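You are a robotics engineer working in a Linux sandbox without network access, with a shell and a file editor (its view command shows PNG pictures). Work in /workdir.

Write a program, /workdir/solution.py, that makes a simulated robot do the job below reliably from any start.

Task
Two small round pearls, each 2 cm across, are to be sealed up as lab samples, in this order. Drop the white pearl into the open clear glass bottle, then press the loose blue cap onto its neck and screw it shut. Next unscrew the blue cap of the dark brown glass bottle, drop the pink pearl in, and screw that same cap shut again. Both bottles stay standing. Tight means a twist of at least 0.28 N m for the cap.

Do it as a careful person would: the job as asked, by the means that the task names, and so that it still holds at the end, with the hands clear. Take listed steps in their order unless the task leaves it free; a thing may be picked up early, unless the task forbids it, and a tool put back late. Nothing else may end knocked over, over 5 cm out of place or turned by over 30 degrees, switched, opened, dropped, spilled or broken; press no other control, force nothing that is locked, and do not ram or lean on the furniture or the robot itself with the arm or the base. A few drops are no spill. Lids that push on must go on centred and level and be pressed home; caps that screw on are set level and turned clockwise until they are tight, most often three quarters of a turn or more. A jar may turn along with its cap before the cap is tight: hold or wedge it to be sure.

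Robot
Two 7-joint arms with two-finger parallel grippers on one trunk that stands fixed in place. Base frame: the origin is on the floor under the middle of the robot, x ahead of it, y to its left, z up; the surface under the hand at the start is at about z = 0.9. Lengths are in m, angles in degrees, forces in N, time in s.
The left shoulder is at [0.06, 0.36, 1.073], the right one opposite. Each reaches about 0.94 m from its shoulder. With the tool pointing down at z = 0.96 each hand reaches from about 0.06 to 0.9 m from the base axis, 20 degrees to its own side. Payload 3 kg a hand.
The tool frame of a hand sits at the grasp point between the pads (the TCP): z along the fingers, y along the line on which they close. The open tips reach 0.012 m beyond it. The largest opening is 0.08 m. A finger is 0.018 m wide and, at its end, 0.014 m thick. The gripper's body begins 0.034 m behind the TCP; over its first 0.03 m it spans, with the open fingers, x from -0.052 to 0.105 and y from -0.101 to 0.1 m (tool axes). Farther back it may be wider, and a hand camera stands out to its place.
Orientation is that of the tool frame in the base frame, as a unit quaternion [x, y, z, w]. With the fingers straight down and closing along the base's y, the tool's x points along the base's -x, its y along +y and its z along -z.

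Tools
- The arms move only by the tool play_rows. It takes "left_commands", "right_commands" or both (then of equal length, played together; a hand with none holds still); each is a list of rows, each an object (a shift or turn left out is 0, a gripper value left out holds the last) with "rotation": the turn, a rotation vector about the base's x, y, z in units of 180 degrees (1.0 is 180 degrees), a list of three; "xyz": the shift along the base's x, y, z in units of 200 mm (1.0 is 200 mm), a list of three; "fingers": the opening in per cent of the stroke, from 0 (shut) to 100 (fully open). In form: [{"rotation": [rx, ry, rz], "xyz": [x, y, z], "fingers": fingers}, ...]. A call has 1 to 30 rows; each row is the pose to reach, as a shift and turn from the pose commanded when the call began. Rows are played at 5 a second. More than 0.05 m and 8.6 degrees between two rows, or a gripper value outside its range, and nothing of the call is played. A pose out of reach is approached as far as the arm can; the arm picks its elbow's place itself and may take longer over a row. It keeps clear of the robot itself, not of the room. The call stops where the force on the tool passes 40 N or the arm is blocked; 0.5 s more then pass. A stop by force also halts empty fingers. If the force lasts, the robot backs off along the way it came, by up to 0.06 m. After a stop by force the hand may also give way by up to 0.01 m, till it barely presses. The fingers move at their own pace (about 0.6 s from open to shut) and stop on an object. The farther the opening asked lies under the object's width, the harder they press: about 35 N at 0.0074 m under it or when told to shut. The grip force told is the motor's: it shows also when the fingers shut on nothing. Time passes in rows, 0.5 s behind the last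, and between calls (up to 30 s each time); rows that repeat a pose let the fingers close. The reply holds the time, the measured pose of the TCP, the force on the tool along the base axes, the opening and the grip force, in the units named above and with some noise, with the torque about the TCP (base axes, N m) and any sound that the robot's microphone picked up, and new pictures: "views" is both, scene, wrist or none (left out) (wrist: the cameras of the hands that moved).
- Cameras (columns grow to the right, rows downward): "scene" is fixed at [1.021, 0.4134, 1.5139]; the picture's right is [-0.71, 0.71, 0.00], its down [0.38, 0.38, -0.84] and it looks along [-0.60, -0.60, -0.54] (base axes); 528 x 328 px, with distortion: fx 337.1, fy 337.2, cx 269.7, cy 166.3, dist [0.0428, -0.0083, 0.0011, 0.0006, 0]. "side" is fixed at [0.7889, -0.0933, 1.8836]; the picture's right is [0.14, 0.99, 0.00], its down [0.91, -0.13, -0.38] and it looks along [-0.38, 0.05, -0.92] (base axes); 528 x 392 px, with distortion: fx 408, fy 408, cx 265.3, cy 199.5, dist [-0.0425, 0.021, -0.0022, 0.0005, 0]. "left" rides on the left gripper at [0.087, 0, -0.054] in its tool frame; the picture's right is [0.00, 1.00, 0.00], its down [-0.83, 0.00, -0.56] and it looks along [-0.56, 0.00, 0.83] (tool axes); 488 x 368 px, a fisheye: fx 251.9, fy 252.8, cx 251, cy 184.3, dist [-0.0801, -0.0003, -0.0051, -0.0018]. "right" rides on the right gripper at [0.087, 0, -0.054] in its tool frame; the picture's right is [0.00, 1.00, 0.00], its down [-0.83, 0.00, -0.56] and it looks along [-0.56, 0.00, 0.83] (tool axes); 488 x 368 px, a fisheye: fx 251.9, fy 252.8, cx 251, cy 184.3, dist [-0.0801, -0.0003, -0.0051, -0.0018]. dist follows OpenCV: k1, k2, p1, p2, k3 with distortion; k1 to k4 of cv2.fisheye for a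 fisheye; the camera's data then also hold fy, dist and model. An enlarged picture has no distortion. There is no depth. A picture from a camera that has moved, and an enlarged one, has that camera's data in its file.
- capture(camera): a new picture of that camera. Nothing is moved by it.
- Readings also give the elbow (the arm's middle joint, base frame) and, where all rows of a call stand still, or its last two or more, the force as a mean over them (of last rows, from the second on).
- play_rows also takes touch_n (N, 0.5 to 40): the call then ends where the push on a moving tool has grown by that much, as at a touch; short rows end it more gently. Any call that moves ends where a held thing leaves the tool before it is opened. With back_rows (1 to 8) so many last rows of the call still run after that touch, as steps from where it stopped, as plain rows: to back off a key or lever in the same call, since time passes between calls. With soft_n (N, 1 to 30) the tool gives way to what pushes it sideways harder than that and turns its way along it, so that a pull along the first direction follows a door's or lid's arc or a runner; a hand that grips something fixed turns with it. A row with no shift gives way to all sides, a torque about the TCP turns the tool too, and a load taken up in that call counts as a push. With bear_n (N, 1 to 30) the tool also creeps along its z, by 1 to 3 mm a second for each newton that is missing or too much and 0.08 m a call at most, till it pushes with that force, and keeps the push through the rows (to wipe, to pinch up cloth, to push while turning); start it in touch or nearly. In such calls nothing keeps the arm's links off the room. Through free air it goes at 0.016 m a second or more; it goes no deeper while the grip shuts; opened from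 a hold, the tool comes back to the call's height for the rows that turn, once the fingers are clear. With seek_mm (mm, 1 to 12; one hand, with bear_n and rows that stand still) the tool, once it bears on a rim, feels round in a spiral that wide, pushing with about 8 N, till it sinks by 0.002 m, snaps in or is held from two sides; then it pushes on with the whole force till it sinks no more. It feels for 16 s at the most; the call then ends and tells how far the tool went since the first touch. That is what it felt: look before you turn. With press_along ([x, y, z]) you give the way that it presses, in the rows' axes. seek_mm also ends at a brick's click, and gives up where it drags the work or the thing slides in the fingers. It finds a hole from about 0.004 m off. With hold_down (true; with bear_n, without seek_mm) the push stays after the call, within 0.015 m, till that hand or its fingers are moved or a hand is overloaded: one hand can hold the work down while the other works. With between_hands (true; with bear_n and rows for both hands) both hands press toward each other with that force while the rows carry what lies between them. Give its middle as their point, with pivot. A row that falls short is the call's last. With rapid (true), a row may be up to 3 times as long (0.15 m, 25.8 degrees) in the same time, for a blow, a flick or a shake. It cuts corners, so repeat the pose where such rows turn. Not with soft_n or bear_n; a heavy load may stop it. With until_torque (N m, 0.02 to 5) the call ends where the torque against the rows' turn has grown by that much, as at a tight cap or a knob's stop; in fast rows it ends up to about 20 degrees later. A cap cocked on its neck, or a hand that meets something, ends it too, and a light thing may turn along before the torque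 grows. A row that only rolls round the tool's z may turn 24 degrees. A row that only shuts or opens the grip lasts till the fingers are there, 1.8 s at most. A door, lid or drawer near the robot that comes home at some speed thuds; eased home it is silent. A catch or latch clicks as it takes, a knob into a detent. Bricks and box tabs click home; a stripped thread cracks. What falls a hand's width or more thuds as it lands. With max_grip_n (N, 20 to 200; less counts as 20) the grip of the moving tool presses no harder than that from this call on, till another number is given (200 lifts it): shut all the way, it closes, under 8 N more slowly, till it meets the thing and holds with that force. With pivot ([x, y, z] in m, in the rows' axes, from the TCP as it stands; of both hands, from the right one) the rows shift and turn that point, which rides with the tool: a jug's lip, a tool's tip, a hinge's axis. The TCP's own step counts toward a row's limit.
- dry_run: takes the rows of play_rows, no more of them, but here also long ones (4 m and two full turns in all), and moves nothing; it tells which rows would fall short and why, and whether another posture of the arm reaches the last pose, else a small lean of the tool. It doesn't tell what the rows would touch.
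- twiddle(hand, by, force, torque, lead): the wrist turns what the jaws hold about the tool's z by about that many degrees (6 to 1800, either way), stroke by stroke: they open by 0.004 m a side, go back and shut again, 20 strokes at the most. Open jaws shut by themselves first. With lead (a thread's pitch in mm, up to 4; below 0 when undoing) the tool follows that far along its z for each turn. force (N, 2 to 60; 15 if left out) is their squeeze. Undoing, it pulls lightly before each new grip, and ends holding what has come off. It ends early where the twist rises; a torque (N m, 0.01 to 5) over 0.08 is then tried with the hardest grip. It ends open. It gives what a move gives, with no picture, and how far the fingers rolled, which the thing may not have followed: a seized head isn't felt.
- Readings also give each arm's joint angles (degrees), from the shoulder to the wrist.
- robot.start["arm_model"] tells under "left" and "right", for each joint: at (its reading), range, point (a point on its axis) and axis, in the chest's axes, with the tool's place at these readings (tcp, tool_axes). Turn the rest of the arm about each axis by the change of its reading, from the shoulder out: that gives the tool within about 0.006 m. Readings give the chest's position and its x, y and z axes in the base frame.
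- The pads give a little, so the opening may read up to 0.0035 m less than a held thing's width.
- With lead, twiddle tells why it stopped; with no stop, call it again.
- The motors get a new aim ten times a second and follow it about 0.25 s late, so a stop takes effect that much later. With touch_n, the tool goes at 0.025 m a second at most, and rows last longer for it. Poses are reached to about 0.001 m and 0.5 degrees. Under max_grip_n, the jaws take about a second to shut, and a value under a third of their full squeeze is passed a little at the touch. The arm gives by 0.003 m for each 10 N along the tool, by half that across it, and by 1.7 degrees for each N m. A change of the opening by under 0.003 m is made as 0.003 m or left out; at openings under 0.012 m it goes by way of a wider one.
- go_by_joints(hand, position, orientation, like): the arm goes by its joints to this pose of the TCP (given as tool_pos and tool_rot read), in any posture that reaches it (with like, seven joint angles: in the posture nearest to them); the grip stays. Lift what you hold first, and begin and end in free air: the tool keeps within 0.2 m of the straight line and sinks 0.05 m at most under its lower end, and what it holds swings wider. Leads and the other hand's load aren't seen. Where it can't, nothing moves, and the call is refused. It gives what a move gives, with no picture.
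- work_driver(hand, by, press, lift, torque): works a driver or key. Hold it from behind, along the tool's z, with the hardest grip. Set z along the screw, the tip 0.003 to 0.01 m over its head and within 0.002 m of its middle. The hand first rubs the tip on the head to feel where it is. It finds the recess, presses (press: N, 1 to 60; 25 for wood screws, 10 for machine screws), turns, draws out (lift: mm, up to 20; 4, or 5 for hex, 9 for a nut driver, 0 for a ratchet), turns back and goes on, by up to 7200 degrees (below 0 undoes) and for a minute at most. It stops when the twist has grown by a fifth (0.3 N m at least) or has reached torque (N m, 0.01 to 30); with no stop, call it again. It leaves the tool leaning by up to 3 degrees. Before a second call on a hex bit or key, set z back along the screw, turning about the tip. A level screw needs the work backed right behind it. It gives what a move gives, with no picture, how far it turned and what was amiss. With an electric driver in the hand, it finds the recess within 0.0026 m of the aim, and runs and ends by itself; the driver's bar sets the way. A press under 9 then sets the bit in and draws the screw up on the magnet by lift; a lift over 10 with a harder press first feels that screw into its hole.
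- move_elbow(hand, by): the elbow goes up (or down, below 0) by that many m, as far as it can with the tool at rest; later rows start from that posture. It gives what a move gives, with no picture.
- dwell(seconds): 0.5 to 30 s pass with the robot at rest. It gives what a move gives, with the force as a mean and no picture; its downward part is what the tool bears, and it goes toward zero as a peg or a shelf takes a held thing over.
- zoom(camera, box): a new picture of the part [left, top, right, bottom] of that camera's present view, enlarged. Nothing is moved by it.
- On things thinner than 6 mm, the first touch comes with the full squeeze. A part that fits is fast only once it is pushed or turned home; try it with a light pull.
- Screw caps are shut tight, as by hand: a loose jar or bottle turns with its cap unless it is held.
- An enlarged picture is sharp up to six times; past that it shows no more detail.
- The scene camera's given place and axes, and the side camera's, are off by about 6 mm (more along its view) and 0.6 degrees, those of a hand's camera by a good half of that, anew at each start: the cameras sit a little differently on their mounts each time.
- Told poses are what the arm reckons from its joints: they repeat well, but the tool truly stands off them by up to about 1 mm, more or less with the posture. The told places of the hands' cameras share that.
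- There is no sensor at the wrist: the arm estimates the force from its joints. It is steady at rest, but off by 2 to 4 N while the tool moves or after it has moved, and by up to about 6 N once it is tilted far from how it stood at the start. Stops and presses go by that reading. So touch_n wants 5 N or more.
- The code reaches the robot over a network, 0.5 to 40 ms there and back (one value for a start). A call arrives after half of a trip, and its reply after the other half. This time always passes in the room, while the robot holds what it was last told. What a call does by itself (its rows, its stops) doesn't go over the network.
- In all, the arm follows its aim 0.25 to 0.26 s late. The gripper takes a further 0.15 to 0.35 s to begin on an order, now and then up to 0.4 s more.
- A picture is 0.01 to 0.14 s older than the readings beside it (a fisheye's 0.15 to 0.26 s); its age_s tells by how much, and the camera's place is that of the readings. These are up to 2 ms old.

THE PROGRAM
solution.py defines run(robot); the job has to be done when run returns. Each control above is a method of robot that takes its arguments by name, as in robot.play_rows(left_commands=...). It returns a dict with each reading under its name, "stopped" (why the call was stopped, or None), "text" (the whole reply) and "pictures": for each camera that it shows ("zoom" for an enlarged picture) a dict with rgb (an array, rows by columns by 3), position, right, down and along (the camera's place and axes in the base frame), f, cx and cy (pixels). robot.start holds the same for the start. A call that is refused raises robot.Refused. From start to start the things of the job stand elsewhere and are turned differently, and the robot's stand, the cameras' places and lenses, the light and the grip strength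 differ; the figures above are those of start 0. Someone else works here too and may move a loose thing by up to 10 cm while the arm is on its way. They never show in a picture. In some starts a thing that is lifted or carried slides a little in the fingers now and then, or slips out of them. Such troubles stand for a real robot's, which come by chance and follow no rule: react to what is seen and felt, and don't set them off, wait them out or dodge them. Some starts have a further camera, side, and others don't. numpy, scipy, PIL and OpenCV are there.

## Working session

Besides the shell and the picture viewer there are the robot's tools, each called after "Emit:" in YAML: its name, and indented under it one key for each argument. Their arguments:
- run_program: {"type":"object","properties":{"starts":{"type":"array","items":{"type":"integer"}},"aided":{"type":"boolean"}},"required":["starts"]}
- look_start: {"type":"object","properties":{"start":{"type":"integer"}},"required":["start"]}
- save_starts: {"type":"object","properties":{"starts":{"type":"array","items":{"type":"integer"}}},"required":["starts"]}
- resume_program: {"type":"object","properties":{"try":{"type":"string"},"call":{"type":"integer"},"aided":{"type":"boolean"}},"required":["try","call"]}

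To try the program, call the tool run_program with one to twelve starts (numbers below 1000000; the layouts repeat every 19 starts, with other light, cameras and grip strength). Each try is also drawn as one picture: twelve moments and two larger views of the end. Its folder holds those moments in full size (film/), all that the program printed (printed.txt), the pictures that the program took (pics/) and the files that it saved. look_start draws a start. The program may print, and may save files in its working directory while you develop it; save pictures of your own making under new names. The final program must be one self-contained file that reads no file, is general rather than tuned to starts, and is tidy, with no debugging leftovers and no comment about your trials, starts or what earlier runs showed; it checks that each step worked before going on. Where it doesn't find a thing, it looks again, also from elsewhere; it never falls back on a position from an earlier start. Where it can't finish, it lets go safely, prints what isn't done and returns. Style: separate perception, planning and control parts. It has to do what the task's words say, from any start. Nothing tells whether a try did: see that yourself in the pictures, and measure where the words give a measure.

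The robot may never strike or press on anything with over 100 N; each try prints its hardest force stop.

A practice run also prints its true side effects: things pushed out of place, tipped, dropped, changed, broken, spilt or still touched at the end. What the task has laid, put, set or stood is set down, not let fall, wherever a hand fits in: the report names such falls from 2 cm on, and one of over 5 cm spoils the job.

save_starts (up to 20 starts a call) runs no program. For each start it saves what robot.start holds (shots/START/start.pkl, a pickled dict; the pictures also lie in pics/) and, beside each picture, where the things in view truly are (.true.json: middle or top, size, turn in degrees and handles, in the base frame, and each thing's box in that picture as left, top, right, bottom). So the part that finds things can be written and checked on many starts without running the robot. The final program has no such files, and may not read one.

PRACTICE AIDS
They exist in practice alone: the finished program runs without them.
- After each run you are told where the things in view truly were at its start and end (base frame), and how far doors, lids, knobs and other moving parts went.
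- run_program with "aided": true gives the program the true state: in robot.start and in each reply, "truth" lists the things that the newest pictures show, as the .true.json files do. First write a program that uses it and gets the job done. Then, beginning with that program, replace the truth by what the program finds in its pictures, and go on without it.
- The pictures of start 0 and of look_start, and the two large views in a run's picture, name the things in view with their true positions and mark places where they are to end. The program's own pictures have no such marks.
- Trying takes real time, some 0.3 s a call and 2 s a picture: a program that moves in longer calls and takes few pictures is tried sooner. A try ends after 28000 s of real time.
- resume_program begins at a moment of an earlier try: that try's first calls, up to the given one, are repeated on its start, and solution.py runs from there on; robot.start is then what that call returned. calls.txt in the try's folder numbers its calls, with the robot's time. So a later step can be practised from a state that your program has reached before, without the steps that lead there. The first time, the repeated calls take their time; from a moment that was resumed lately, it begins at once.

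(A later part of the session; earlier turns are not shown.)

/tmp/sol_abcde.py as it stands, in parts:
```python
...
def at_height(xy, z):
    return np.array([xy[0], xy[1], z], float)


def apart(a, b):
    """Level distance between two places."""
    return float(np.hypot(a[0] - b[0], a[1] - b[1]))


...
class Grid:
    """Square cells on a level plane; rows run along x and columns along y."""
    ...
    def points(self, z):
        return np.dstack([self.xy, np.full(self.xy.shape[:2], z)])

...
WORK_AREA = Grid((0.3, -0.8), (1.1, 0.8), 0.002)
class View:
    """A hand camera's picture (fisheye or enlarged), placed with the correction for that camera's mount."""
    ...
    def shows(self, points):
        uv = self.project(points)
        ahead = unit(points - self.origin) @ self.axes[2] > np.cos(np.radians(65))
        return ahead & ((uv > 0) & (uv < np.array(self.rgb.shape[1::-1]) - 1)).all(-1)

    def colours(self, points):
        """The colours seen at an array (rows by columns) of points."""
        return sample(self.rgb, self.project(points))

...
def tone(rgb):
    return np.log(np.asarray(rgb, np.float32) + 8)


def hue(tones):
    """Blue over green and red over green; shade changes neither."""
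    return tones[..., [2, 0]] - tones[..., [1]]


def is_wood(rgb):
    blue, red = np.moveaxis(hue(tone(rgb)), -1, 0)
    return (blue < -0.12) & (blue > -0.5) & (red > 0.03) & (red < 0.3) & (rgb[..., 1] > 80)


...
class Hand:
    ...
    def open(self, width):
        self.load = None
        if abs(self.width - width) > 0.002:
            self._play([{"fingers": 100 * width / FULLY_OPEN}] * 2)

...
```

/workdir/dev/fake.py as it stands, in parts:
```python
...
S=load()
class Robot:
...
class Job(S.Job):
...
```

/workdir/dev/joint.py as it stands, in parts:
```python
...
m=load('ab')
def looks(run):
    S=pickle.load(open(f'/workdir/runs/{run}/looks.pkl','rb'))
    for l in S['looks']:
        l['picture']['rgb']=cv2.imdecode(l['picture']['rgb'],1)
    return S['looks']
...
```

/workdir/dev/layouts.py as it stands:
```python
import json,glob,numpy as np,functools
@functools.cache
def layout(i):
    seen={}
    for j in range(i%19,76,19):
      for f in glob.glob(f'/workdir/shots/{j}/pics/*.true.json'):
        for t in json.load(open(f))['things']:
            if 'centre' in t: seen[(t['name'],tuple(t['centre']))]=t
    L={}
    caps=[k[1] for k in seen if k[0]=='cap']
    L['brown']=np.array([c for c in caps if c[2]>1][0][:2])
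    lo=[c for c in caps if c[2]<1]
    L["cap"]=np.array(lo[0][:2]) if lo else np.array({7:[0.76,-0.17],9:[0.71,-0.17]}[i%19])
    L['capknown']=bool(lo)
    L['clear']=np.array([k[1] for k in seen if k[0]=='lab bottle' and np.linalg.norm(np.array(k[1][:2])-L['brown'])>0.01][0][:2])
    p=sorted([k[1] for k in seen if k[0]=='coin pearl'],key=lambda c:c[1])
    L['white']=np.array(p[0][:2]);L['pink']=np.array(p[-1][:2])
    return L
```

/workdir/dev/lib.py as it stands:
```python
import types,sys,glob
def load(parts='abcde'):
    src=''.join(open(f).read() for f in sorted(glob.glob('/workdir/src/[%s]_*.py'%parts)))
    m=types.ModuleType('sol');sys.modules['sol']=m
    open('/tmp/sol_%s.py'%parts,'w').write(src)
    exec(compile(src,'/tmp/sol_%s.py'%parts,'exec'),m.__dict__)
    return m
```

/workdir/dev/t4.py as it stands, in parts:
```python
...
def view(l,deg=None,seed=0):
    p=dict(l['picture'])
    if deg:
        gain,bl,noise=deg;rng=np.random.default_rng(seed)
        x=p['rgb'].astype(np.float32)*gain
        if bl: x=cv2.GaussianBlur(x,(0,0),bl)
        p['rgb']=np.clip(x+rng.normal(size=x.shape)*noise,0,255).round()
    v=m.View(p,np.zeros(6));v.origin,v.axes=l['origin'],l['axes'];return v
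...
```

View /tmp/show.png

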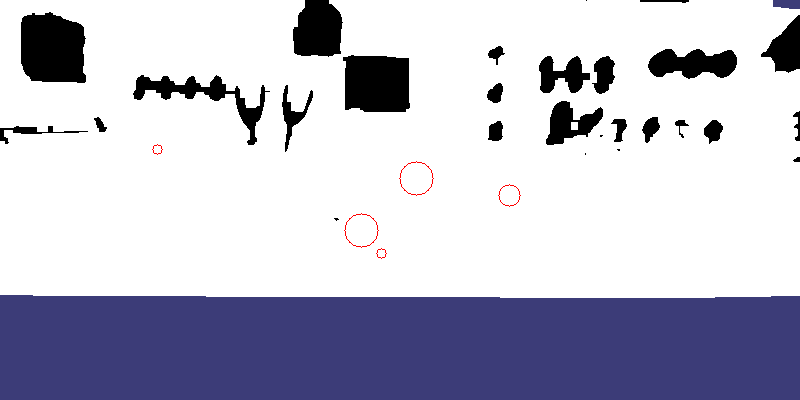

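```bash
cd /workdir/dev && cat > t15.py <<'E'
from fake import *
import cv2,glob
for i in sorted(int(d.split('/')[-1]) for d in glob.glob('/workdir/shots/*')):
    try: j=Job(Robot(i),dict(layout(i),i=i))
    except KeyError as e: continue
    T=j.table
    n,lab,st,c=cv2.connectedComponentsWithStats((T.from_clutter==0).astype(np.uint8))
    out=[]
    for k in range(1,n):
        xy=S.WORK_AREA.low+c[k][::-1]*0.002
        if xy[0]<0.84 and abs(xy[1])<0.55:
            t=min(T.things,key=lambda t:S.apart(t.place,xy));out.append((int(st[k,4]),xy.round(2).tolist(),t.name[:5],round(S.apart(t.place,xy),3)))
    if out: print(i,out)
E
python3 t15.py
```

```text
0 [(7, [0.72, -0.21], 'cap', 0.04), (2, [0.81, 0.19], 'pink ', 0.147), (10, [0.81, -0.52], 'white', 0.3), (14, [0.84, -0.3], 'white', 0.165)]
1 [(17, [0.51, 0.1], 'brown', 0.059), (26, [0.71, -0.32], 'cap', 0.046), (812, [0.82, 0.12], 'pink ', 0.091), (968, [0.82, 0.2], 'pink ', 0.156), (1, [0.8, -0.55], 'cap', 0.293), (127, [0.83, -0.24], 'cap', 0.125)]
2 [(7, [0.5, 0.29], 'pink ', 0.295), (3, [0.7, -0.36], 'cap', 0.04), (661, [0.81, 0.07], 'brown', 0.22), (631, [0.82, 0.15], 'pink ', 0.164), (3, [0.79, -0.47], 'cap', 0.172), (5, [0.8, -0.53], 'cap', 0.232), (1, [0.81, -0.54], 'cap', 0.241), (2, [0.82, -0.54], 'cap', 0.246), (3, [0.81, -0.52], 'cap', 0.223), (253, [0.83, -0.29], 'cap', 0.129), (203, [0.84, -0.53], 'cap', 0.249)]
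3 [(24, [0.71, -0.26], 'cap', 0.044), (929, [0.78, 0.17], 'pink ', 0.154), (1009, [0.78, 0.25], 'pink ', 0.133), (4, [0.74, -0.01], 'white', 0.168), (3, [0.8, -0.37], 'cap', 0.17), (283, [0.84, -0.44], 'cap', 0.253)]
4 [(15, [0.7, -0.21], 'cap', 0.041), (1, [0.71, -0.23], 'cap', 0.06), (18, [0.79, -0.32], 'cap', 0.172), (1, [0.8, -0.51], 'cap', 0.355), (12, [0.82, -0.38], 'cap', 0.233), (285, [0.83, -0.14], 'cap', 0.128)]
5 [(8, [0.72, -0.21], 'cap', 0.04), (77, [0.84, -0.38], 'cap', 0.243), (3, [0.82, -0.32], 'cap', 0.181), (150, [0.84, -0.13], 'cap', 0.132), (10, [0.83, -0.32], 'cap', 0.192)]
6 [(6, [0.72, -0.26], 'cap', 0.039), (6, [0.72, -0.13], 'brown', 0.089), (1, [0.73, 0.0], 'brown', 0.068), (939, [0.8, 0.17], 'brown', 0.244), (962, [0.81, 0.25], 'pink ', 0.169), (2, [0.74, -0.03], 'brown', 0.066), (1, [0.76, -0.05], 'brown', 0.074), (14, [0.81, -0.43], 'cap', 0.233), (4, [0.8, -0.36], 'cap', 0.168), (201, [0.84, -0.49], 'cap', 0.302), (182, [0.84, -0.19], 'cap', 0.131), (75, [0.84, -0.43], 'cap', 0.249), (3, [0.84, -0.41], 'cap', 0.23)]
7 [(1, [0.76, -0.21], 'cap', 0.04)]
8 [(6, [0.63, 0.07], 'clear', 0.117), (40, [0.71, -0.22], 'cap', 0.049), (971, [0.79, 0.21], 'pink ', 0.173), (1053, [0.79, 0.3], 'pink ', 0.09), (6, [0.74, 0.03], 'clear', 0.108), (12, [0.75, 0.01], 'clear', 0.103), (9, [0.79, -0.32], 'cap', 0.172), (10, [0.8, -0.38], 'cap', 0.234), (10, [0.8, -0.46], 'cap', 0.301), (1, [0.81, -0.34], 'cap', 0.192), (2, [0.8, -0.31], 'cap', 0.171), (17, [0.81, -0.53], 'cap', 0.371), (9, [0.81, -0.44], 'cap', 0.291), (6, [0.81, -0.4], 'cap', 0.25), (272, [0.84, -0.14], 'cap', 0.131), (12, [0.83, -0.36], 'cap', 0.223)]
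9 [(19, [0.53, -0.45], 'cap', 0.335), (10, [0.65, -0.28], 'cap', 0.125), (35, [0.71, -0.21], 'cap', 0.044), (39, [0.73, -0.24], 'cap', 0.069), (1, [0.79, -0.34], 'cap', 0.184), (264, [0.84, -0.15], 'cap', 0.129)]
10 [(126, [0.84, -0.14], 'cap', 0.129)]
11 [(2, [0.51, 0.06], 'brown', 0.106), (1, [0.63, -0.03], 'white', 0.038), (1, [0.72, -0.32], 'cap', 0.046), (628, [0.84, 0.12], 'clear', 0.227), (11, [0.8, -0.48], 'cap', 0.232), (1, [0.8, -0.55], 'cap', 0.292), (112, [0.84, -0.48], 'cap', 0.246), (218, [0.84, -0.24], 'cap', 0.132)]
12 [(9, [0.71, -0.21], 'cap', 0.042), (5, [0.75, 0.29], 'pink ', 0.152), (936, [0.82, 0.22], 'pink ', 0.185), (1036, [0.83, 0.3], 'pink ', 0.1)]
13 [(3, [0.7, -0.31], 'cap', 0.039), (2, [0.7, -0.33], 'cap', 0.057), (1064, [0.79, 0.12], 'brown', 0.212), (1031, [0.79, 0.2], 'pink ', 0.16), (1, [0.73, -0.07], 'brown', 0.119), (1, [0.79, -0.41], 'cap', 0.158), (9, [0.8, -0.54], 'cap', 0.283), (281, [0.83, -0.48], 'cap', 0.241), (292, [0.84, -0.54], 'cap', 0.299), (284, [0.83, -0.24], 'cap', 0.126)]
14 [(5, [0.71, -0.26], 'cap', 0.041), (5, [0.81, -0.5], 'cap', 0.301), (7, [0.82, -0.45], 'cap', 0.25), (1, [0.82, -0.37], 'cap', 0.189)]
15 [(904, [0.81, 0.22], 'brown', 0.235), (991, [0.82, 0.3], 'pink ', 0.229), (110, [0.84, -0.39], 'cap', 0.252), (192, [0.84, -0.14], 'cap', 0.13), (22, [0.83, -0.51], 'cap', 0.356)]
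16 [(1, [0.7, -0.13], 'cap', 0.038), (1024, [0.81, 0.22], 'pink ', 0.177), (1041, [0.81, 0.31], 'pink ', 0.097), (6, [0.75, 0.03], 'brown', 0.105), (275, [0.83, -0.14], 'cap', 0.128), (173, [0.84, -0.38], 'cap', 0.251)]
17 [(1014, [0.78, 0.24], 'pink ', 0.084), (945, [0.78, 0.16], 'pink ', 0.166), (2, [0.8, -0.44], 'cap', 0.239), (184, [0.83, -0.19], 'cap', 0.125)]
18 [(292, [0.84, -0.44], 'white', 0.205), (233, [0.84, -0.19], 'cap', 0.133), (6, [0.84, -0.41], 'white', 0.18)]
19 [(3, [0.5, 0.13], 'brown', 0.057), (3, [0.71, -0.21], 'cap', 0.041), (19, [0.8, -0.39], 'white', 0.189), (22, [0.8, -0.52], 'white', 0.299), (5, [0.8, -0.45], 'white', 0.242), (1, [0.81, -0.47], 'white', 0.255), (7, [0.82, -0.33], 'white', 0.162), (215, [0.83, -0.14], 'cap', 0.127), (17, [0.83, -0.52], 'white', 0.31), (1, [0.84, -0.51], 'white', 0.303)]
20 [(2, [0.51, 0.11], 'brown', 0.051), (5, [0.51, 0.19], 'brown', 0.053), (28, [0.7, -0.31], 'cap', 0.044), (1043, [0.82, 0.11], 'pink ', 0.094), (1128, [0.82, 0.2], 'pink ', 0.159), (163, [0.83, -0.24], 'cap', 0.126)]
21 [(38, [0.71, -0.37], 'cap', 0.052), (848, [0.82, 0.07], 'brown', 0.223), (1113, [0.82, 0.15], 'pink ', 0.163), (4, [0.81, -0.55], 'cap', 0.249), (1, [0.82, -0.47], 'cap', 0.186)]
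22 [(5, [0.7, -0.26], 'cap', 0.04), (849, [0.77, 0.25], 'pink ', 0.121), (816, [0.77, 0.17], 'pink ', 0.146), (8, [0.71, -0.28], 'cap', 0.06), (221, [0.84, -0.44], 'cap', 0.251), (3, [0.81, -0.36], 'cap', 0.175), (236, [0.84, -0.19], 'cap', 0.131)]
23 [(8, [0.71, -0.21], 'cap', 0.041), (5, [0.79, -0.33], 'cap', 0.176), (4, [0.8, -0.38], 'cap', 0.229), (9, [0.81, -0.51], 'cap', 0.353), (19, [0.81, -0.44], 'cap', 0.288), (1, [0.81, -0.46], 'cap', 0.307), (201, [0.84, -0.14], 'cap', 0.131)]
24 [(16, [0.82, -0.39], 'white', 0.228)]
25 [(3, [0.71, -0.26], 'cap', 0.041), (615, [0.8, 0.17], 'brown', 0.245), (764, [0.8, 0.26], 'pink ', 0.165), (2, [0.82, -0.44], 'cap', 0.249)]
26 [(11, [0.77, -0.21], 'cap', 0.04)]
27 [(10, [0.7, -0.21], 'cap', 0.041), (8, [0.71, -0.23], 'cap', 0.062), (1107, [0.79, 0.3], 'pink ', 0.09), (1042, [0.79, 0.22], 'pink ', 0.171), (3, [0.8, -0.39], 'cap', 0.24), (248, [0.83, -0.14], 'cap', 0.126)]
28 [(39, [0.7, -0.22], 'cap', 0.049), (2, [0.81, -0.39], 'cap', 0.243), (197, [0.84, -0.14], 'cap', 0.129)]
29 [(29, [0.5, -0.36], 'white', 0.171), (27, [0.5, -0.19], 'clear', 0.054), (1, [0.5, -0.14], 'clear', 0.051), (11, [0.71, -0.21], 'cap', 0.041), (3, [0.8, -0.39], 'cap', 0.238), (5, [0.8, -0.45], 'white', 0.289), (318, [0.84, -0.45], 'cap', 0.309), (241, [0.83, -0.14], 'cap', 0.126), (18, [0.83, -0.51], 'white', 0.355), (7, [0.83, -0.3], 'cap', 0.176)]
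30 [(15, [0.71, -0.31], 'cap', 0.042), (3, [0.72, -0.33], 'cap', 0.063), (504, [0.83, 0.12], 'clear', 0.227), (10, [0.8, -0.49], 'cap', 0.235), (3, [0.81, -0.49], 'cap', 0.244), (194, [0.84, -0.24], 'cap', 0.132), (2, [0.83, -0.49], 'cap', 0.246), (1, [0.83, -0.21], 'cap', 0.133)]
31 [(6, [0.71, -0.21], 'cap', 0.04), (1, [0.72, -0.21], 'cap', 0.038), (1035, [0.82, 0.22], 'pink ', 0.188), (1102, [0.83, 0.3], 'pink ', 0.103), (40, [0.81, -0.52], 'cap', 0.367), (25, [0.81, -0.4], 'cap', 0.249), (8, [0.81, -0.47], 'cap', 0.312), (249, [0.84, -0.14], 'cap', 0.129)]
32 [(959, [0.8, 0.11], 'brown', 0.222), (972, [0.8, 0.2], 'pink ', 0.165), (11, [0.81, -0.49], 'cap', 0.247), (5, [0.82, -0.42], 'cap', 0.18)]
33 [(2, [0.51, -0.13], 'clear', 0.051), (4, [0.5, 0.18], 'brown', 0.051), (1, [0.5, 0.25], 'brown', 0.05), (3, [0.56, 0.27], 'brown', 0.055), (19, [0.71, -0.26], 'cap', 0.043), (186, [0.83, -0.43], 'cap', 0.247), (220, [0.84, -0.19], 'cap', 0.129)]
34 [(36, [0.71, -0.22], 'cap', 0.046), (1010, [0.81, 0.21], 'brown', 0.231), (1093, [0.81, 0.3], 'pink ', 0.234), (5, [0.79, -0.32], 'cap', 0.174), (14, [0.8, -0.39], 'cap', 0.234), (9, [0.8, -0.45], 'cap', 0.293), (14, [0.82, -0.37], 'cap', 0.231), (220, [0.84, -0.14], 'cap', 0.13)]
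35 [(3, [0.55, -0.19], 'white', 0.027), (25, [0.71, -0.21], 'cap', 0.042), (1, [0.71, -0.24], 'cap', 0.068), (989, [0.81, 0.21], 'pink ', 0.188), (1051, [0.81, 0.3], 'pink ', 0.106), (347, [0.84, -0.46], 'cap', 0.313), (5, [0.81, -0.34], 'cap', 0.197), (289, [0.84, -0.15], 'cap', 0.129)]
36 [(30, [0.71, -0.26], 'cap', 0.042), (5, [0.71, 0.24], 'pink ', 0.108), (1, [0.71, -0.13], 'cap', 0.086), (997, [0.78, 0.16], 'pink ', 0.166), (1036, [0.79, 0.25], 'pink ', 0.083), (18, [0.79, -0.37], 'cap', 0.174), (1, [0.8, -0.44], 'cap', 0.237), (12, [0.82, -0.38], 'cap', 0.193), (244, [0.84, -0.19], 'cap', 0.129)]
37 [(9, [0.66, 0.13], 'brown', 0.054), (2, [0.79, -0.37], 'white', 0.125), (5, [0.8, -0.44], 'white', 0.187), (235, [0.84, -0.19], 'cap', 0.129), (5, [0.83, -0.4], 'white', 0.172)]
38 [(1, [0.7, -0.13], 'cap', 0.039), (5, [0.71, -0.21], 'cap', 0.04), (4, [0.81, -0.4], 'white', 0.198), (240, [0.84, -0.14], 'cap', 0.132)]
39 [(2, [0.51, 0.11], 'brown', 0.051), (28, [0.71, -0.31], 'cap', 0.045), (4, [0.71, 0.14], 'clear', 0.074), (1, [0.73, -0.06], 'pink ', 0.122), (1056, [0.82, 0.2], 'pink ', 0.159), (918, [0.81, 0.12], 'pink ', 0.089), (10, [0.81, -0.5], 'cap', 0.247), (8, [0.81, -0.47], 'cap', 0.226), (252, [0.83, -0.24], 'cap', 0.126)]
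40 [(4, [0.71, -0.28], 'cap', 0.041), (2, [0.74, -0.11], 'brown', 0.164), (633, [0.82, 0.07], 'brown', 0.222), (749, [0.82, 0.15], 'pink ', 0.161), (306, [0.84, -0.53], 'cap', 0.245), (293, [0.84, -0.28], 'cap', 0.132)]
41 [(4, [0.7, -0.26], 'cap', 0.039), (804, [0.77, 0.16], 'pink ', 0.152), (3, [0.7, 0.23], 'pink ', 0.055), (1, [0.71, -0.29], 'cap', 0.066), (2, [0.7, -0.28], 'cap', 0.059), (720, [0.78, 0.24], 'pink ', 0.128), (3474, [0.84, -0.0], 'cap', 0.251), (4, [0.8, -0.51], 'clear', 0.3), (13, [0.81, -0.38], 'cap', 0.188), (1, [0.81, -0.45], 'cap', 0.25), (217, [0.83, -0.19], 'cap', 0.125), (140, [0.84, -0.44], 'cap', 0.254)]
42 [(38, [0.71, -0.22], 'cap', 0.049), (11, [0.81, -0.39], 'cap', 0.243), (1, [0.81, -0.32], 'cap', 0.183), (215, [0.83, -0.14], 'cap', 0.126)]
43 [(23, [0.7, -0.21], 'cap', 0.043), (3, [0.75, -0.01], 'brown', 0.052), (12, [0.79, -0.31], 'cap', 0.162), (3, [0.81, -0.5], 'white', 0.244), (314, [0.84, -0.45], 'white', 0.256), (215, [0.83, -0.14], 'cap', 0.125), (165, [0.84, -0.51], 'white', 0.273), (171, [0.84, -0.39], 'cap', 0.251)]
44 [(5, [0.71, -0.26], 'cap', 0.044), (3, [0.71, -0.13], 'brown', 0.086), (885, [0.8, 0.17], 'brown', 0.24), (7, [0.73, 0.0], 'brown', 0.069), (840, [0.81, 0.25], 'pink ', 0.169), (1, [0.81, -0.49], 'cap', 0.287), (4, [0.81, -0.37], 'cap', 0.181), (107, [0.84, -0.55], 'cap', 0.354), (168, [0.83, -0.19], 'cap', 0.127), (2, [0.82, -0.41], 'cap', 0.222), (46, [0.84, -0.43], 'cap', 0.248)]
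45 [(1, [0.76, -0.21], 'cap', 0.04)]
46 [(1, [0.7, -0.21], 'cap', 0.039), (1003, [0.79, 0.22], 'pink ', 0.167), (1061, [0.79, 0.31], 'pink ', 0.085), (22, [0.8, -0.51], 'cap', 0.352), (11, [0.8, -0.45], 'cap', 0.29), (211, [0.84, -0.14], 'cap', 0.129)]
47 [(4, [0.51, 0.05], 'white', 0.029), (1, [0.55, -0.21], 'clear', 0.144), (219, [0.61, -0.16], 'clear', 0.073), (2, [0.61, -0.21], 'cap', 0.102), (5, [0.62, -0.21], 'cap', 0.101), (903, [0.69, -0.24], 'cap', 0.077), (1, [0.69, -0.14], 'cap', 0.039), (1, [0.69, -0.13], 'cap', 0.042), (6, [0.73, 0.05], 'clear', 0.173), (15, [0.79, -0.32], 'cap', 0.169), (19, [0.79, -0.38], 'cap', 0.225), (12, [0.8, -0.5], 'cap', 0.341), (523, [0.83, -0.44], 'cap', 0.299), (15, [0.81, -0.39], 'cap', 0.241), (316, [0.83, -0.13], 'cap', 0.127), (191, [0.83, -0.5], 'cap', 0.353)]
48 [(34, [0.71, -0.21], 'cap', 0.043), (2, [0.79, -0.32], 'cap', 0.171), (1, [0.8, -0.39], 'cap', 0.241), (16, [0.8, -0.52], 'white', 0.346), (7, [0.8, -0.45], 'white', 0.291), (230, [0.84, -0.15], 'cap', 0.128), (25, [0.83, -0.51], 'white', 0.357), (4, [0.83, -0.31], 'cap', 0.181)]
49 [(53, [0.71, -0.32], 'cap', 0.051), (638, [0.83, 0.11], 'clear', 0.216), (764, [0.84, 0.2], 'pink ', 0.184), (5, [0.81, -0.49], 'cap', 0.239), (1, [0.81, -0.41], 'cap', 0.174), (245, [0.84, -0.24], 'cap', 0.129)]
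50 [(6, [0.7, -0.13], 'cap', 0.04), (1, [0.71, -0.21], 'cap', 0.04), (1, [0.71, -0.08], 'cap', 0.094), (712, [0.83, 0.22], 'pink ', 0.179), (807, [0.83, 0.31], 'pink ', 0.091), (8, [0.8, -0.31], 'cap', 0.162), (278, [0.84, -0.38], 'cap', 0.248), (9, [0.81, -0.52], 'cap', 0.366)]
51 [(15, [0.71, -0.31], 'cap', 0.041), (3, [0.71, -0.34], 'cap', 0.065), (890, [0.79, 0.11], 'brown', 0.214), (963, [0.8, 0.2], 'pink ', 0.165), (1, [0.74, -0.06], 'brown', 0.121), (266, [0.84, -0.49], 'cap', 0.254), (271, [0.84, -0.25], 'cap', 0.128)]
52 [(2, [0.51, 0.18], 'brown', 0.051), (22, [0.7, -0.26], 'cap', 0.043), (3, [0.71, -0.28], 'cap', 0.061), (280, [0.84, -0.44], 'cap', 0.254), (250, [0.84, -0.19], 'cap', 0.129)]
53 [(28, [0.71, -0.21], 'cap', 0.043), (948, [0.8, 0.22], 'brown', 0.229), (992, [0.81, 0.3], 'pink ', 0.228), (243, [0.84, -0.39], 'cap', 0.255), (2, [0.8, -0.46], 'cap', 0.304), (214, [0.84, -0.14], 'cap', 0.13), (19, [0.83, -0.52], 'cap', 0.369)]
54 [(9, [0.68, -0.1], 'brown', 0.052), (4, [0.7, -0.21], 'cap', 0.039), (934, [0.81, 0.22], 'pink ', 0.182), (963, [0.81, 0.3], 'pink ', 0.099), (12, [0.8, -0.44], 'cap', 0.287), (15, [0.8, -0.39], 'cap', 0.24), (274, [0.83, -0.14], 'cap', 0.124)]
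55 [(46, [0.58, -0.33], 'clear', 0.064), (14, [0.62, -0.39], 'clear', 0.138), (28, [0.66, -0.33], 'clear', 0.105), (1352, [0.74, 0.25], 'pink ', 0.082), (31, [0.67, -0.46], 'clear', 0.22), (12, [0.67, -0.12], 'white', 0.107), (24, [0.67, -0.36], 'clear', 0.132), (6, [0.71, -0.26], 'cap', 0.042), (1, [0.71, -0.13], 'cap', 0.094), (830, [0.78, 0.17], 'pink ', 0.158), (5, [0.71, -0.28], 'cap', 0.058), (17, [0.73, -0.27], 'cap', 0.052), (50, [0.74, -0.02], 'cap', 0.197), (4, [0.75, -0.26], 'cap', 0.06), (1, [0.8, -0.37], 'cap', 0.172), (13, [0.81, -0.44], 'cap', 0.243), (10, [0.82, -0.51], 'cap', 0.307), (251, [0.84, -0.19], 'cap', 0.132)]
56 [(1, [0.79, -0.35], 'white', 0.113), (185, [0.84, -0.19], 'cap', 0.129)]
57 [(8, [0.51, 0.13], 'brown', 0.054), (2, [0.55, 0.14], 'brown', 0.05), (9, [0.6, -0.45], 'white', 0.221), (1, [0.69, -0.07], 'clear', 0.054), (14, [0.7, -0.21], 'cap', 0.042), (2, [0.71, -0.23], 'white', 0.034), (4, [0.79, -0.32], 'white', 0.138), (20, [0.81, -0.51], 'white', 0.295), (7, [0.81, -0.46], 'white', 0.243), (1, [0.81, -0.53], 'white', 0.311), (10, [0.81, -0.46], 'white', 0.256), (14, [0.82, -0.38], 'white', 0.187), (301, [0.84, -0.14], 'cap', 0.131)]
58 [(5, [0.5, 0.18], 'brown', 0.052), (21, [0.7, -0.31], 'cap', 0.042), (625, [0.81, 0.12], 'pink ', 0.089), (790, [0.81, 0.21], 'pink ', 0.161), (36, [0.81, -0.55], 'cap', 0.295), (264, [0.83, -0.24], 'cap', 0.126), (1, [0.83, -0.46], 'cap', 0.225)]
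59 [(5, [0.7, -0.28], 'cap', 0.039), (988, [0.82, 0.07], 'brown', 0.224), (1021, [0.82, 0.15], 'pink ', 0.164), (6, [0.79, -0.46], 'cap', 0.165), (233, [0.84, -0.53], 'cap', 0.249), (275, [0.84, -0.29], 'cap', 0.13), (4, [0.83, -0.5], 'cap', 0.214)]
60 [(19, [0.71, -0.26], 'cap', 0.04), (1022, [0.77, 0.17], 'pink ', 0.146), (1121, [0.78, 0.25], 'pink ', 0.125), (19, [0.74, -0.01], 'white', 0.166), (4, [0.79, -0.38], 'cap', 0.178), (20, [0.8, -0.5], 'clear', 0.293), (311, [0.84, -0.44], 'cap', 0.255), (2, [0.81, -0.51], 'clear', 0.308), (310, [0.84, -0.19], 'cap', 0.129), (2, [0.83, -0.41], 'cap', 0.223)]
61 [(44, [0.71, -0.22], 'cap', 0.049), (3, [0.82, -0.47], 'cap', 0.32), (238, [0.84, -0.15], 'cap', 0.13), (3, [0.83, -0.52], 'cap', 0.374)]
62 [(8, [0.71, -0.23], 'cap', 0.06), (4, [0.8, -0.39], 'white', 0.216), (4, [0.81, -0.52], 'white', 0.253), (222, [0.84, -0.14], 'cap', 0.131)]
63 [(1, [0.63, 0.02], 'brown', 0.084), (8, [0.71, -0.26], 'cap', 0.041), (3, [0.71, -0.28], 'cap', 0.062), (1034, [0.8, 0.17], 'brown', 0.239), (1028, [0.8, 0.25], 'pink ', 0.169), (3, [0.74, -0.01], 'brown', 0.068), (2, [0.8, -0.55], 'cap', 0.342), (9, [0.8, -0.49], 'cap', 0.289), (14, [0.81, -0.51], 'cap', 0.306), (243, [0.83, -0.44], 'cap', 0.251), (278, [0.83, -0.19], 'cap', 0.127)]
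64 [(53, [0.76, -0.22], 'cap', 0.049), (6, [0.8, 0.03], 'clear', 0.092)]
65 [(40, [0.7, -0.22], 'cap', 0.049), (979, [0.79, 0.21], 'pink ', 0.174), (1047, [0.79, 0.3], 'pink ', 0.09), (3, [0.73, 0.0], 'clear', 0.082), (7, [0.73, 0.04], 'clear', 0.11), (3, [0.79, -0.32], 'cap', 0.169), (8, [0.8, -0.53], 'cap', 0.368), (1, [0.8, -0.51], 'cap', 0.354), (4, [0.81, -0.46], 'cap', 0.31), (274, [0.83, -0.15], 'cap', 0.126)]
66 [(39, [0.7, -0.21], 'cap', 0.044), (25, [0.81, -0.52], 'cap', 0.364), (1, [0.81, -0.45], 'cap', 0.3), (9, [0.81, -0.47], 'cap', 0.313), (2, [0.81, -0.4], 'cap', 0.251), (2, [0.81, -0.44], 'cap', 0.291), (198, [0.84, -0.14], 'cap', 0.128)]
67 [(19, [0.7, -0.21], 'cap', 0.044), (4, [0.71, -0.24], 'cap', 0.065), (277, [0.83, -0.39], 'cap', 0.251), (285, [0.83, -0.51], 'white', 0.361), (255, [0.83, -0.15], 'cap', 0.124)]
68 [(734, [0.84, 0.11], 'clear', 0.223), (2, [0.79, -0.42], 'cap', 0.167), (267, [0.83, -0.48], 'cap', 0.248), (286, [0.84, -0.24], 'cap', 0.132)]
69 [(6, [0.61, -0.44], 'clear', 0.218), (3, [0.61, -0.39], 'clear', 0.174), (2, [0.7, -0.08], 'cap', 0.087), (25, [0.71, -0.22], 'cap', 0.052), (1, [0.73, 0.01], 'white', 0.175), (1, [0.73, 0.03], 'brown', 0.168), (825, [0.82, 0.22], 'pink ', 0.184), (940, [0.83, 0.31], 'pink ', 0.097), (2, [0.79, -0.32], 'cap', 0.167), (2, [0.81, -0.46], 'cap', 0.302), (283, [0.84, -0.39], 'cap', 0.251), (338, [0.84, -0.14], 'cap', 0.132)]
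70 [(3, [0.67, 0.14], 'brown', 0.167), (6, [0.7, -0.18], 'cap', 0.089), (13, [0.71, -0.33], 'cap', 0.056), (1024, [0.79, 0.12], 'brown', 0.216), (1117, [0.79, 0.2], 'pink ', 0.155), (8, [0.73, -0.06], 'brown', 0.117), (1, [0.79, -0.41], 'cap', 0.158), (22, [0.8, -0.49], 'cap', 0.235), (370, [0.83, -0.54], 'cap', 0.298), (192, [0.84, -0.48], 'cap', 0.247), (302, [0.83, -0.24], 'cap', 0.128)]
71 [(5, [0.51, -0.14], 'clear', 0.062), (1, [0.51, 0.26], 'brown', 0.05), (20, [0.71, -0.26], 'cap', 0.043), (1, [0.71, -0.29], 'cap', 0.066), (337, [0.84, -0.5], 'cap', 0.306), (3, [0.8, -0.44], 'cap', 0.238), (244, [0.84, -0.19], 'cap', 0.13)]
72 [(2, [0.66, 0.09], 'clear', 0.126), (2, [0.68, -0.12], 'cap', 0.061), (69, [0.71, -0.22], 'cap', 0.051), (2, [0.71, -0.08], 'cap', 0.089), (47, [0.74, 0.03], 'white', 0.186), (778, [0.8, 0.21], 'brown', 0.229), (967, [0.81, 0.3], 'pink ', 0.232), (5, [0.75, -0.0], 'white', 0.168), (9, [0.79, -0.33], 'cap', 0.179), (3, [0.8, -0.38], 'cap', 0.232), (226, [0.84, -0.52], 'cap', 0.369), (1, [0.81, -0.4], 'cap', 0.249), (16, [0.81, -0.38], 'cap', 0.232), (302, [0.84, -0.15], 'cap', 0.13), (17, [0.83, -0.36], 'cap', 0.224)]
73 [(1, [0.55, -0.19], 'white', 0.026), (17, [0.69, -0.11], 'brown', 0.057), (20, [0.71, -0.21], 'cap', 0.042), (1059, [0.81, 0.22], 'pink ', 0.182), (1, [0.74, 0.01], 'brown', 0.083), (1169, [0.81, 0.3], 'pink ', 0.101), (42, [0.75, 0.04], 'brown', 0.107), (29, [0.76, -0.01], 'brown', 0.082), (4, [0.79, -0.14], 'cap', 0.083), (8, [0.82, -0.53], 'cap', 0.376), (9, [0.82, -0.32], 'cap', 0.188)]
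74 [(1056, [0.79, 0.25], 'pink ', 0.075), (993, [0.79, 0.17], 'pink ', 0.158), (4, [0.8, -0.43], 'cap', 0.229), (245, [0.84, -0.19], 'cap', 0.133)]
75 [(1, [0.8, -0.36], 'white', 0.115), (1, [0.8, -0.43], 'white', 0.185), (1, [0.82, -0.36], 'white', 0.131), (232, [0.84, -0.19], 'cap', 0.132)]
```

```bash
cd /workdir/dev && cat > t16.py <<'E'
from fake import *
import cv2
rows=[]
for i in map(int,sys.argv[1:]):
    r=Robot(i);j=Job(r,dict(layout(i),i=i));T=j.table
    row=[]
    for c in S.SIDES:
        v=S.View(r.start['pictures'][c],np.zeros(6));P=S.WORK_AREA.points(S.TABLE)
        im=(v.colours(P)*v.shows(P)[...,None]).astype(np.uint8)[...,::-1].copy()
        cv2.drawContours(im,cv2.findContours((T.from_clutter==0).astype(np.uint8),cv2.RETR_LIST,cv2.CHAIN_APPROX_NONE)[0],-1,(0,0,255),1)
        row.append(im[80:330,100:700][::-1,::-1])
    rows.append(np.hstack(row))
cv2.imwrite('/tmp/show.png',np.vstack(rows))
E
python3 t16.py 47 55 73
```

```text
(no output)
```

View /tmp/show.png

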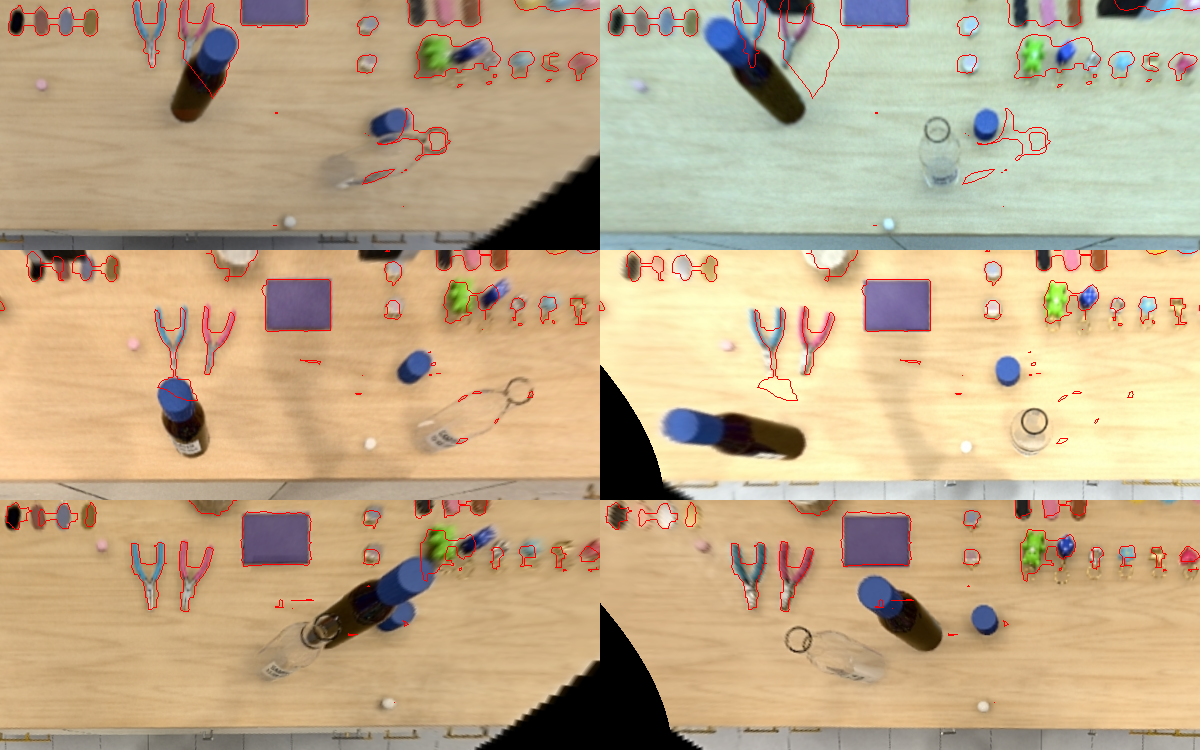

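```bash
cd /workdir/dev && cat > t17.py <<'E'
import pickle,glob,numpy as np
from lib import load
S=load()
G=S.Grid((0.55,-0.45),(0.75,0.45),0.004);P=G.points(S.TABLE)
rows=[]
for i in sorted(int(d.split('/')[-1]) for d in glob.glob('/workdir/shots/*')):
    st=pickle.load(open(f'/workdir/shots/{i}/start.pkl','rb'))
    for c in S.SIDES:
        v=S.View(st['pictures'][c],np.zeros(6));col=v.colours(P)[v.shows(P)];m=np.median(col,0)
        rows.append((S.is_wood(col).mean(),i,c[0],m,S.hue(S.tone(m)),(col[:,0]>252).mean()))
rows.sort(key=lambda r:r[0])
for r in rows[:12]: print('%.2f'%r[0],r[1],r[2],r[3].round(),r[4].round(2),'sat %.2f'%r[5])
M=np.array([r[3] for r in rows]);H=np.array([r[4] for r in rows])
print(np.percentile(M,[0,5,50,95,100],axis=0).round());print(np.percentile(H,[0,5,50,95,100],axis=0).round(2));print(np.sort([r[5] for r in rows])[-12:].round(2))
E
python3 t17.py; cat reg.py; ls ../runs/027_start55/pics | head -8; ls ../runs/027_start55/pics | wc -l
```

```text
0.00 47 r [193. 214. 194.] [-0.09 -0.1 ] sat 0.00
0.76 55 r [254. 233. 179.] [-0.25  0.09] sat 0.68
0.85 2 r [217. 188. 146.] [-0.24  0.14] sat 0.00
0.85 69 r [193. 168. 135.] [-0.21  0.13] sat 0.00
0.85 46 r [243. 214. 172.] [-0.21  0.12] sat 0.02
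0.86 40 r [219. 178. 135.] [-0.26  0.2 ] sat 0.00
0.86 74 r [246. 213. 166.] [-0.24  0.14] sat 0.30
0.87 12 l [210. 194. 166.] [-0.15  0.08] sat 0.00
0.87 12 r [233. 207. 177.] [-0.15  0.11] sat 0.00
0.88 21 r [210. 180. 142.] [-0.23  0.15] sat 0.00
0.88 50 r [220. 178. 136.] [-0.25  0.21] sat 0.00
0.88 27 r [203. 176. 139.] [-0.23  0.14] sat 0.00
[[184. 155. 115.]
 [198. 170. 131.]
 [225. 194. 151.]
 [252. 217. 173.]
 [254. 233. 194.]]
[[-0.32 -0.1 ]
 [-0.29  0.09]
 [-0.24  0.15]
 [-0.19  0.2 ]
 [-0.09  0.22]]
[0.39 0.44 0.45 0.47 0.52 0.66 0.68 0.7  0.73 0.74 0.76 0.77]
# regression on logged looks: reg.py kinds runs...
from t4 import *
import collections
LK={'white':m.WHITE_PEARL,'pink':m.PINK_PEARL,'cap':m.LOOSE_CAP,'capped':m.CAPPED_BOTTLE,'mouth':m.OPEN_BOTTLE,'inside':m.BOTTLED_PEARL}
kinds=sys.argv[1].split(',');rows=collections.defaultdict(list)
for run in sys.argv[2:]:
    done=set()
    for l in looks(run):
        k=l['look']
        if k not in kinds: continue
        key=(k,tuple(l['origin'].round(2)),tuple(l['expected'].round(2)))
        if key in done: continue
        done.add(key)
        v=view(l);s=m.measure(v,LK[k],l['expected'],l.get('within',0.02));t=l['truth'];r=np.linalg.norm(v.origin-l['expected'])
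        there=t is not None and m.apart(t['centre'],l['expected'])<0.015 and (k!='capped' or t['centre'][2]>1)
        if s is None and (there or l['found'] is not None): print('MISS',run,l['call'],k,'r%.2f'%r,'before',l['found'] is not None)
        if s is not None and l['found'] is None: print('new',run,l['call'],k,'r%.2f sh %.2f'%(r,s.share),there)
        if s is not None and there:
            old=l['found'] is not None and 1000*(l['found'][2]-LK[k].height)
            rows[k,'near' if r<0.2 else 'mid' if r<0.32 else 'far'].append((s.share,1000*s.rise,old or np.nan,1000*m.apart(s.place,t['centre']),l['call']>60))
            if s.share<0.72: print('low',run,l['call'],k,'r%.2f sh %.2f'%(r,s.share))
for k,R in sorted(rows.items()):
    R=np.array(R);C=R[R[:,4]>0]
    if len(C): print(k,len(R),'share min %.2f med %.2f'%(R[:,0].min(),np.median(R[:,0])),'rise %.1f+-%.1f (old %.1f+-%.1f)'%(C[:,1].mean(),C[:,1].std(),np.nanmean(C[:,2]),np.nanstd(C[:,2])),'err med %.1f max %.1f'%(np.median(C[:,3]),C[:,3].max()))
000_left.json
000_left.png
000_right.json
000_right.png
000_scene.json
000_scene.png
000_side.json
000_side.png
234
```

```bash
cd /workdir/dev && cat > t18.py <<'E'
from t4 import *
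import collections
for run in sys.argv[1:]:
    d=collections.defaultdict(list)
    for l in looks(run):
        if l['look'] not in('white','pink','cap','mouth','capped'): continue
        v=view(l);c=m.at_height(l['expected'],m.TABLE)
        med=np.median(v.rgb.reshape(-1,3),0)
        d[round(float(l['picture']['position'][1]>0)),l['look'],'near' if np.linalg.norm(v.origin-l['expected'])<0.3 else 'far'].append(med)
    print(run,'  '.join('%d%s/%s %s'%(k[0],k[1][:3],k[2][0],np.median(x,0).astype(int).tolist()) for k,x in sorted(d.items()) if k[1] in('white','pink','cap')))
E
cat t4.py | head -20; python3 t18.py 027_start55 027_start53 026_start46 026_start40; python3 - <<'E'
import cv2,numpy as np
cv2.imwrite('/tmp/show.png',np.hstack([cv2.imread(f'/workdir/shots/47/pics/000_{c}.png') for c in ('left','right')]))
E
```

```text
import sys,cv2,numpy as np,glob,pickle
sys.path.insert(0,'/workdir/dev');sys.path.insert(0,'/workdir')
from joint import looks,m
def view(l,deg=None,seed=0):
    p=dict(l['picture'])
    if deg:
        gain,bl,noise=deg;rng=np.random.default_rng(seed)
        x=p['rgb'].astype(np.float32)*gain
        if bl: x=cv2.GaussianBlur(x,(0,0),bl)
        p['rgb']=np.clip(x+rng.normal(size=x.shape)*noise,0,255).round()
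    v=m.View(p,np.zeros(6));v.origin,v.axes=l['origin'],l['axes'];return v
if __name__=='__main__':
  B=m.BOTTLED_PEARL
  for run in sys.argv[1:]:
    for l in looks(run):
        if l['look'].startswith('inside'):
            for deg in (None,(0.6,1.5,4),(1.15,0,2)):
                v=view(l,deg);e=m.at_height(l['expected'],B.height)
                g=m.Grid(e[:2]-0.06,e[:2]+0.06,0.001);lk=B.likeness(v.colours(g.points(B.height)),0.001)
                c=[(round(1000*m.apart(p,e)),round(float(g.read(lk,p)),2)) for p,_ in m.likely_places([v],B,g,5)]
027_start55 0cap/f [227, 197, 150]  0cap/n [206, 178, 137]  0whi/f [247, 222, 180]  0whi/n [220, 195, 149]  1cap/f [205, 166, 127]  1cap/n [204, 166, 127]  1pin/f [219, 178, 132]  1pin/n [199, 160, 120]  1whi/f [186, 173, 151]
027_start53 0cap/f [214, 184, 143]  0cap/n [177, 153, 123]  0whi/f [213, 182, 142]  0whi/n [182, 156, 121]  1pin/f [224, 190, 144]  1pin/n [197, 166, 127]  1whi/f [228, 194, 149]
026_start46 0cap/f [233, 204, 161]  0cap/n [178, 156, 134]  0whi/f [206, 178, 138]  0whi/n [201, 176, 140]  1cap/f [220, 193, 156]  1pin/f [233, 203, 160]  1pin/n [213, 186, 151]
026_start40 0cap/f [224, 181, 137]  0cap/n [194, 155, 121]  0pin/f [247, 199, 149]  0whi/f [236, 191, 144]  0whi/n [197, 160, 120]  1pin/f [222, 187, 140]  1pin/n [195, 163, 123]  1whi/f [218, 186, 141]
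```

View /tmp/show.png

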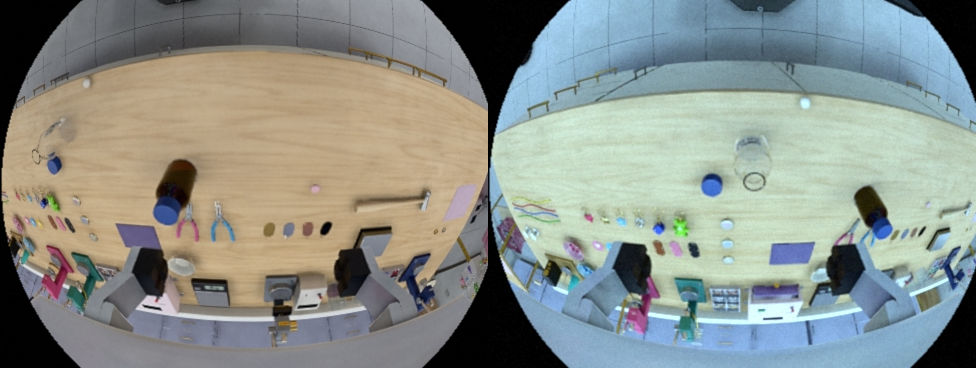

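Emit:
save_starts:
  starts: [76,77,78,79,80,81,82,83,84,85,86,87,88,89,90,91,92,93,94,95]

```text
shots/76: start.pkl, pics/000_scene.true.json, pics/000_right.true.json, pics/000_left.true.json, pics/000_side.true.json
shots/77: start.pkl, pics/000_scene.true.json, pics/000_right.true.json, pics/000_left.true.json, pics/000_side.true.json
shots/78: start.pkl, pics/000_scene.true.json, pics/000_right.true.json, pics/000_left.true.json, pics/000_side.true.json
shots/79: start.pkl, pics/000_scene.true.json, pics/000_right.true.json, pics/000_left.true.json, pics/000_side.true.json
shots/80: start.pkl, pics/000_scene.true.json, pics/000_right.true.json, pics/000_left.true.json, pics/000_side.true.json
shots/81: start.pkl, pics/000_scene.true.json, pics/000_right.true.json, pics/000_left.true.json, pics/000_side.true.json
shots/82: start.pkl, pics/000_scene.true.json, pics/000_right.true.json, pics/000_left.true.json, pics/000_side.true.json
shots/83: start.pkl, pics/000_scene.true.json, pics/000_right.true.json, pics/000_left.true.json, pics/000_side.true.json
shots/84: start.pkl, pics/000_scene.true.json, pics/000_right.true.json, pics/000_left.true.json, pics/000_side.true.json
shots/85: start.pkl, pics/000_scene.true.json, pics/000_right.true.json, pics/000_left.true.json, pics/000_side.true.json
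shots/86: start.pkl, pics/000_scene.true.json, pics/000_right.true.json, pics/000_left.true.json, pics/000_side.true.json
shots/87: start.pkl, pics/000_scene.true.json, pics/000_right.true.json, pics/000_left.true.json, pics/000_side.true.json
shots/88: start.pkl, pics/000_scene.true.json, pics/000_right.true.json, pics/000_left.true.json, pics/000_side.true.json
shots/89: start.pkl, pics/000_scene.true.json, pics/000_right.true.json, pics/000_left.true.json, pics/000_side.true.json
shots/90: start.pkl, pics/000_scene.true.json, pics/000_right.true.json, pics/000_left.true.json, pics/000_side.true.json
shots/91: start.pkl, pics/000_scene.true.json, pics/000_right.true.json, pics/000_left.true.json, pics/000_side.true.json
shots/92: start.pkl, pics/000_scene.true.json, pics/000_right.true.json, pics/000_left.true.json, pics/000_side.true.json
shots/93: start.pkl, pics/000_scene.true.json, pics/000_right.true.json, pics/000_left.true.json, pics/000_side.true.json
shots/94: start.pkl, pics/000_scene.true.json, pics/000_right.true.json, pics/000_left.true.json, pics/000_side.true.json
shots/95: start.pkl, pics/000_scene.true.json, pics/000_right.true.json, pics/000_left.true.json, pics/000_side.true.json
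```

Emit:
save_starts:
  starts: [96,97,98,99,100,101,102,103,104,105,106,107,108,109,110,111,112,113,114,115]

```text
shots/96: start.pkl, pics/000_scene.true.json, pics/000_right.true.json, pics/000_left.true.json, pics/000_side.true.json
shots/97: start.pkl, pics/000_scene.true.json, pics/000_right.true.json, pics/000_left.true.json, pics/000_side.true.json
shots/98: start.pkl, pics/000_scene.true.json, pics/000_right.true.json, pics/000_left.true.json, pics/000_side.true.json
shots/99: start.pkl, pics/000_scene.true.json, pics/000_right.true.json, pics/000_left.true.json, pics/000_side.true.json
shots/100: start.pkl, pics/000_scene.true.json, pics/000_right.true.json, pics/000_left.true.json, pics/000_side.true.json
shots/101: start.pkl, pics/000_scene.true.json, pics/000_right.true.json, pics/000_left.true.json, pics/000_side.true.json
shots/102: start.pkl, pics/000_scene.true.json, pics/000_right.true.json, pics/000_left.true.json, pics/000_side.true.json
shots/103: start.pkl, pics/000_scene.true.json, pics/000_right.true.json, pics/000_left.true.json, pics/000_side.true.json
shots/104: start.pkl, pics/000_scene.true.json, pics/000_right.true.json, pics/000_left.true.json, pics/000_side.true.json
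shots/105: start.pkl, pics/000_scene.true.json, pics/000_right.true.json, pics/000_left.true.json, pics/000_side.true.json
shots/106: start.pkl, pics/000_scene.true.json, pics/000_right.true.json, pics/000_left.true.json, pics/000_side.true.json
shots/107: start.pkl, pics/000_scene.true.json, pics/000_right.true.json, pics/000_left.true.json, pics/000_side.true.json
shots/108: start.pkl, pics/000_scene.true.json, pics/000_right.true.json, pics/000_left.true.json, pics/000_side.true.json
shots/109: start.pkl, pics/000_scene.true.json, pics/000_right.true.json, pics/000_left.true.json, pics/000_side.true.json
shots/110: start.pkl, pics/000_scene.true.json, pics/000_right.true.json, pics/000_left.true.json, pics/000_side.true.json
shots/111: start.pkl, pics/000_scene.true.json, pics/000_right.true.json, pics/000_left.true.json, pics/000_side.true.json
shots/112: start.pkl, pics/000_scene.true.json, pics/000_right.true.json, pics/000_left.true.json, pics/000_side.true.json
shots/113: start.pkl, pics/000_scene.true.json, pics/000_right.true.json, pics/000_left.true.json, pics/000_side.true.json
shots/114: start.pkl, pics/000_scene.true.json, pics/000_right.true.json, pics/000_left.true.json, pics/000_side.true.json
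shots/115: start.pkl, pics/000_scene.true.json, pics/000_right.true.json, pics/000_left.true.json, pics/000_side.true.json
```

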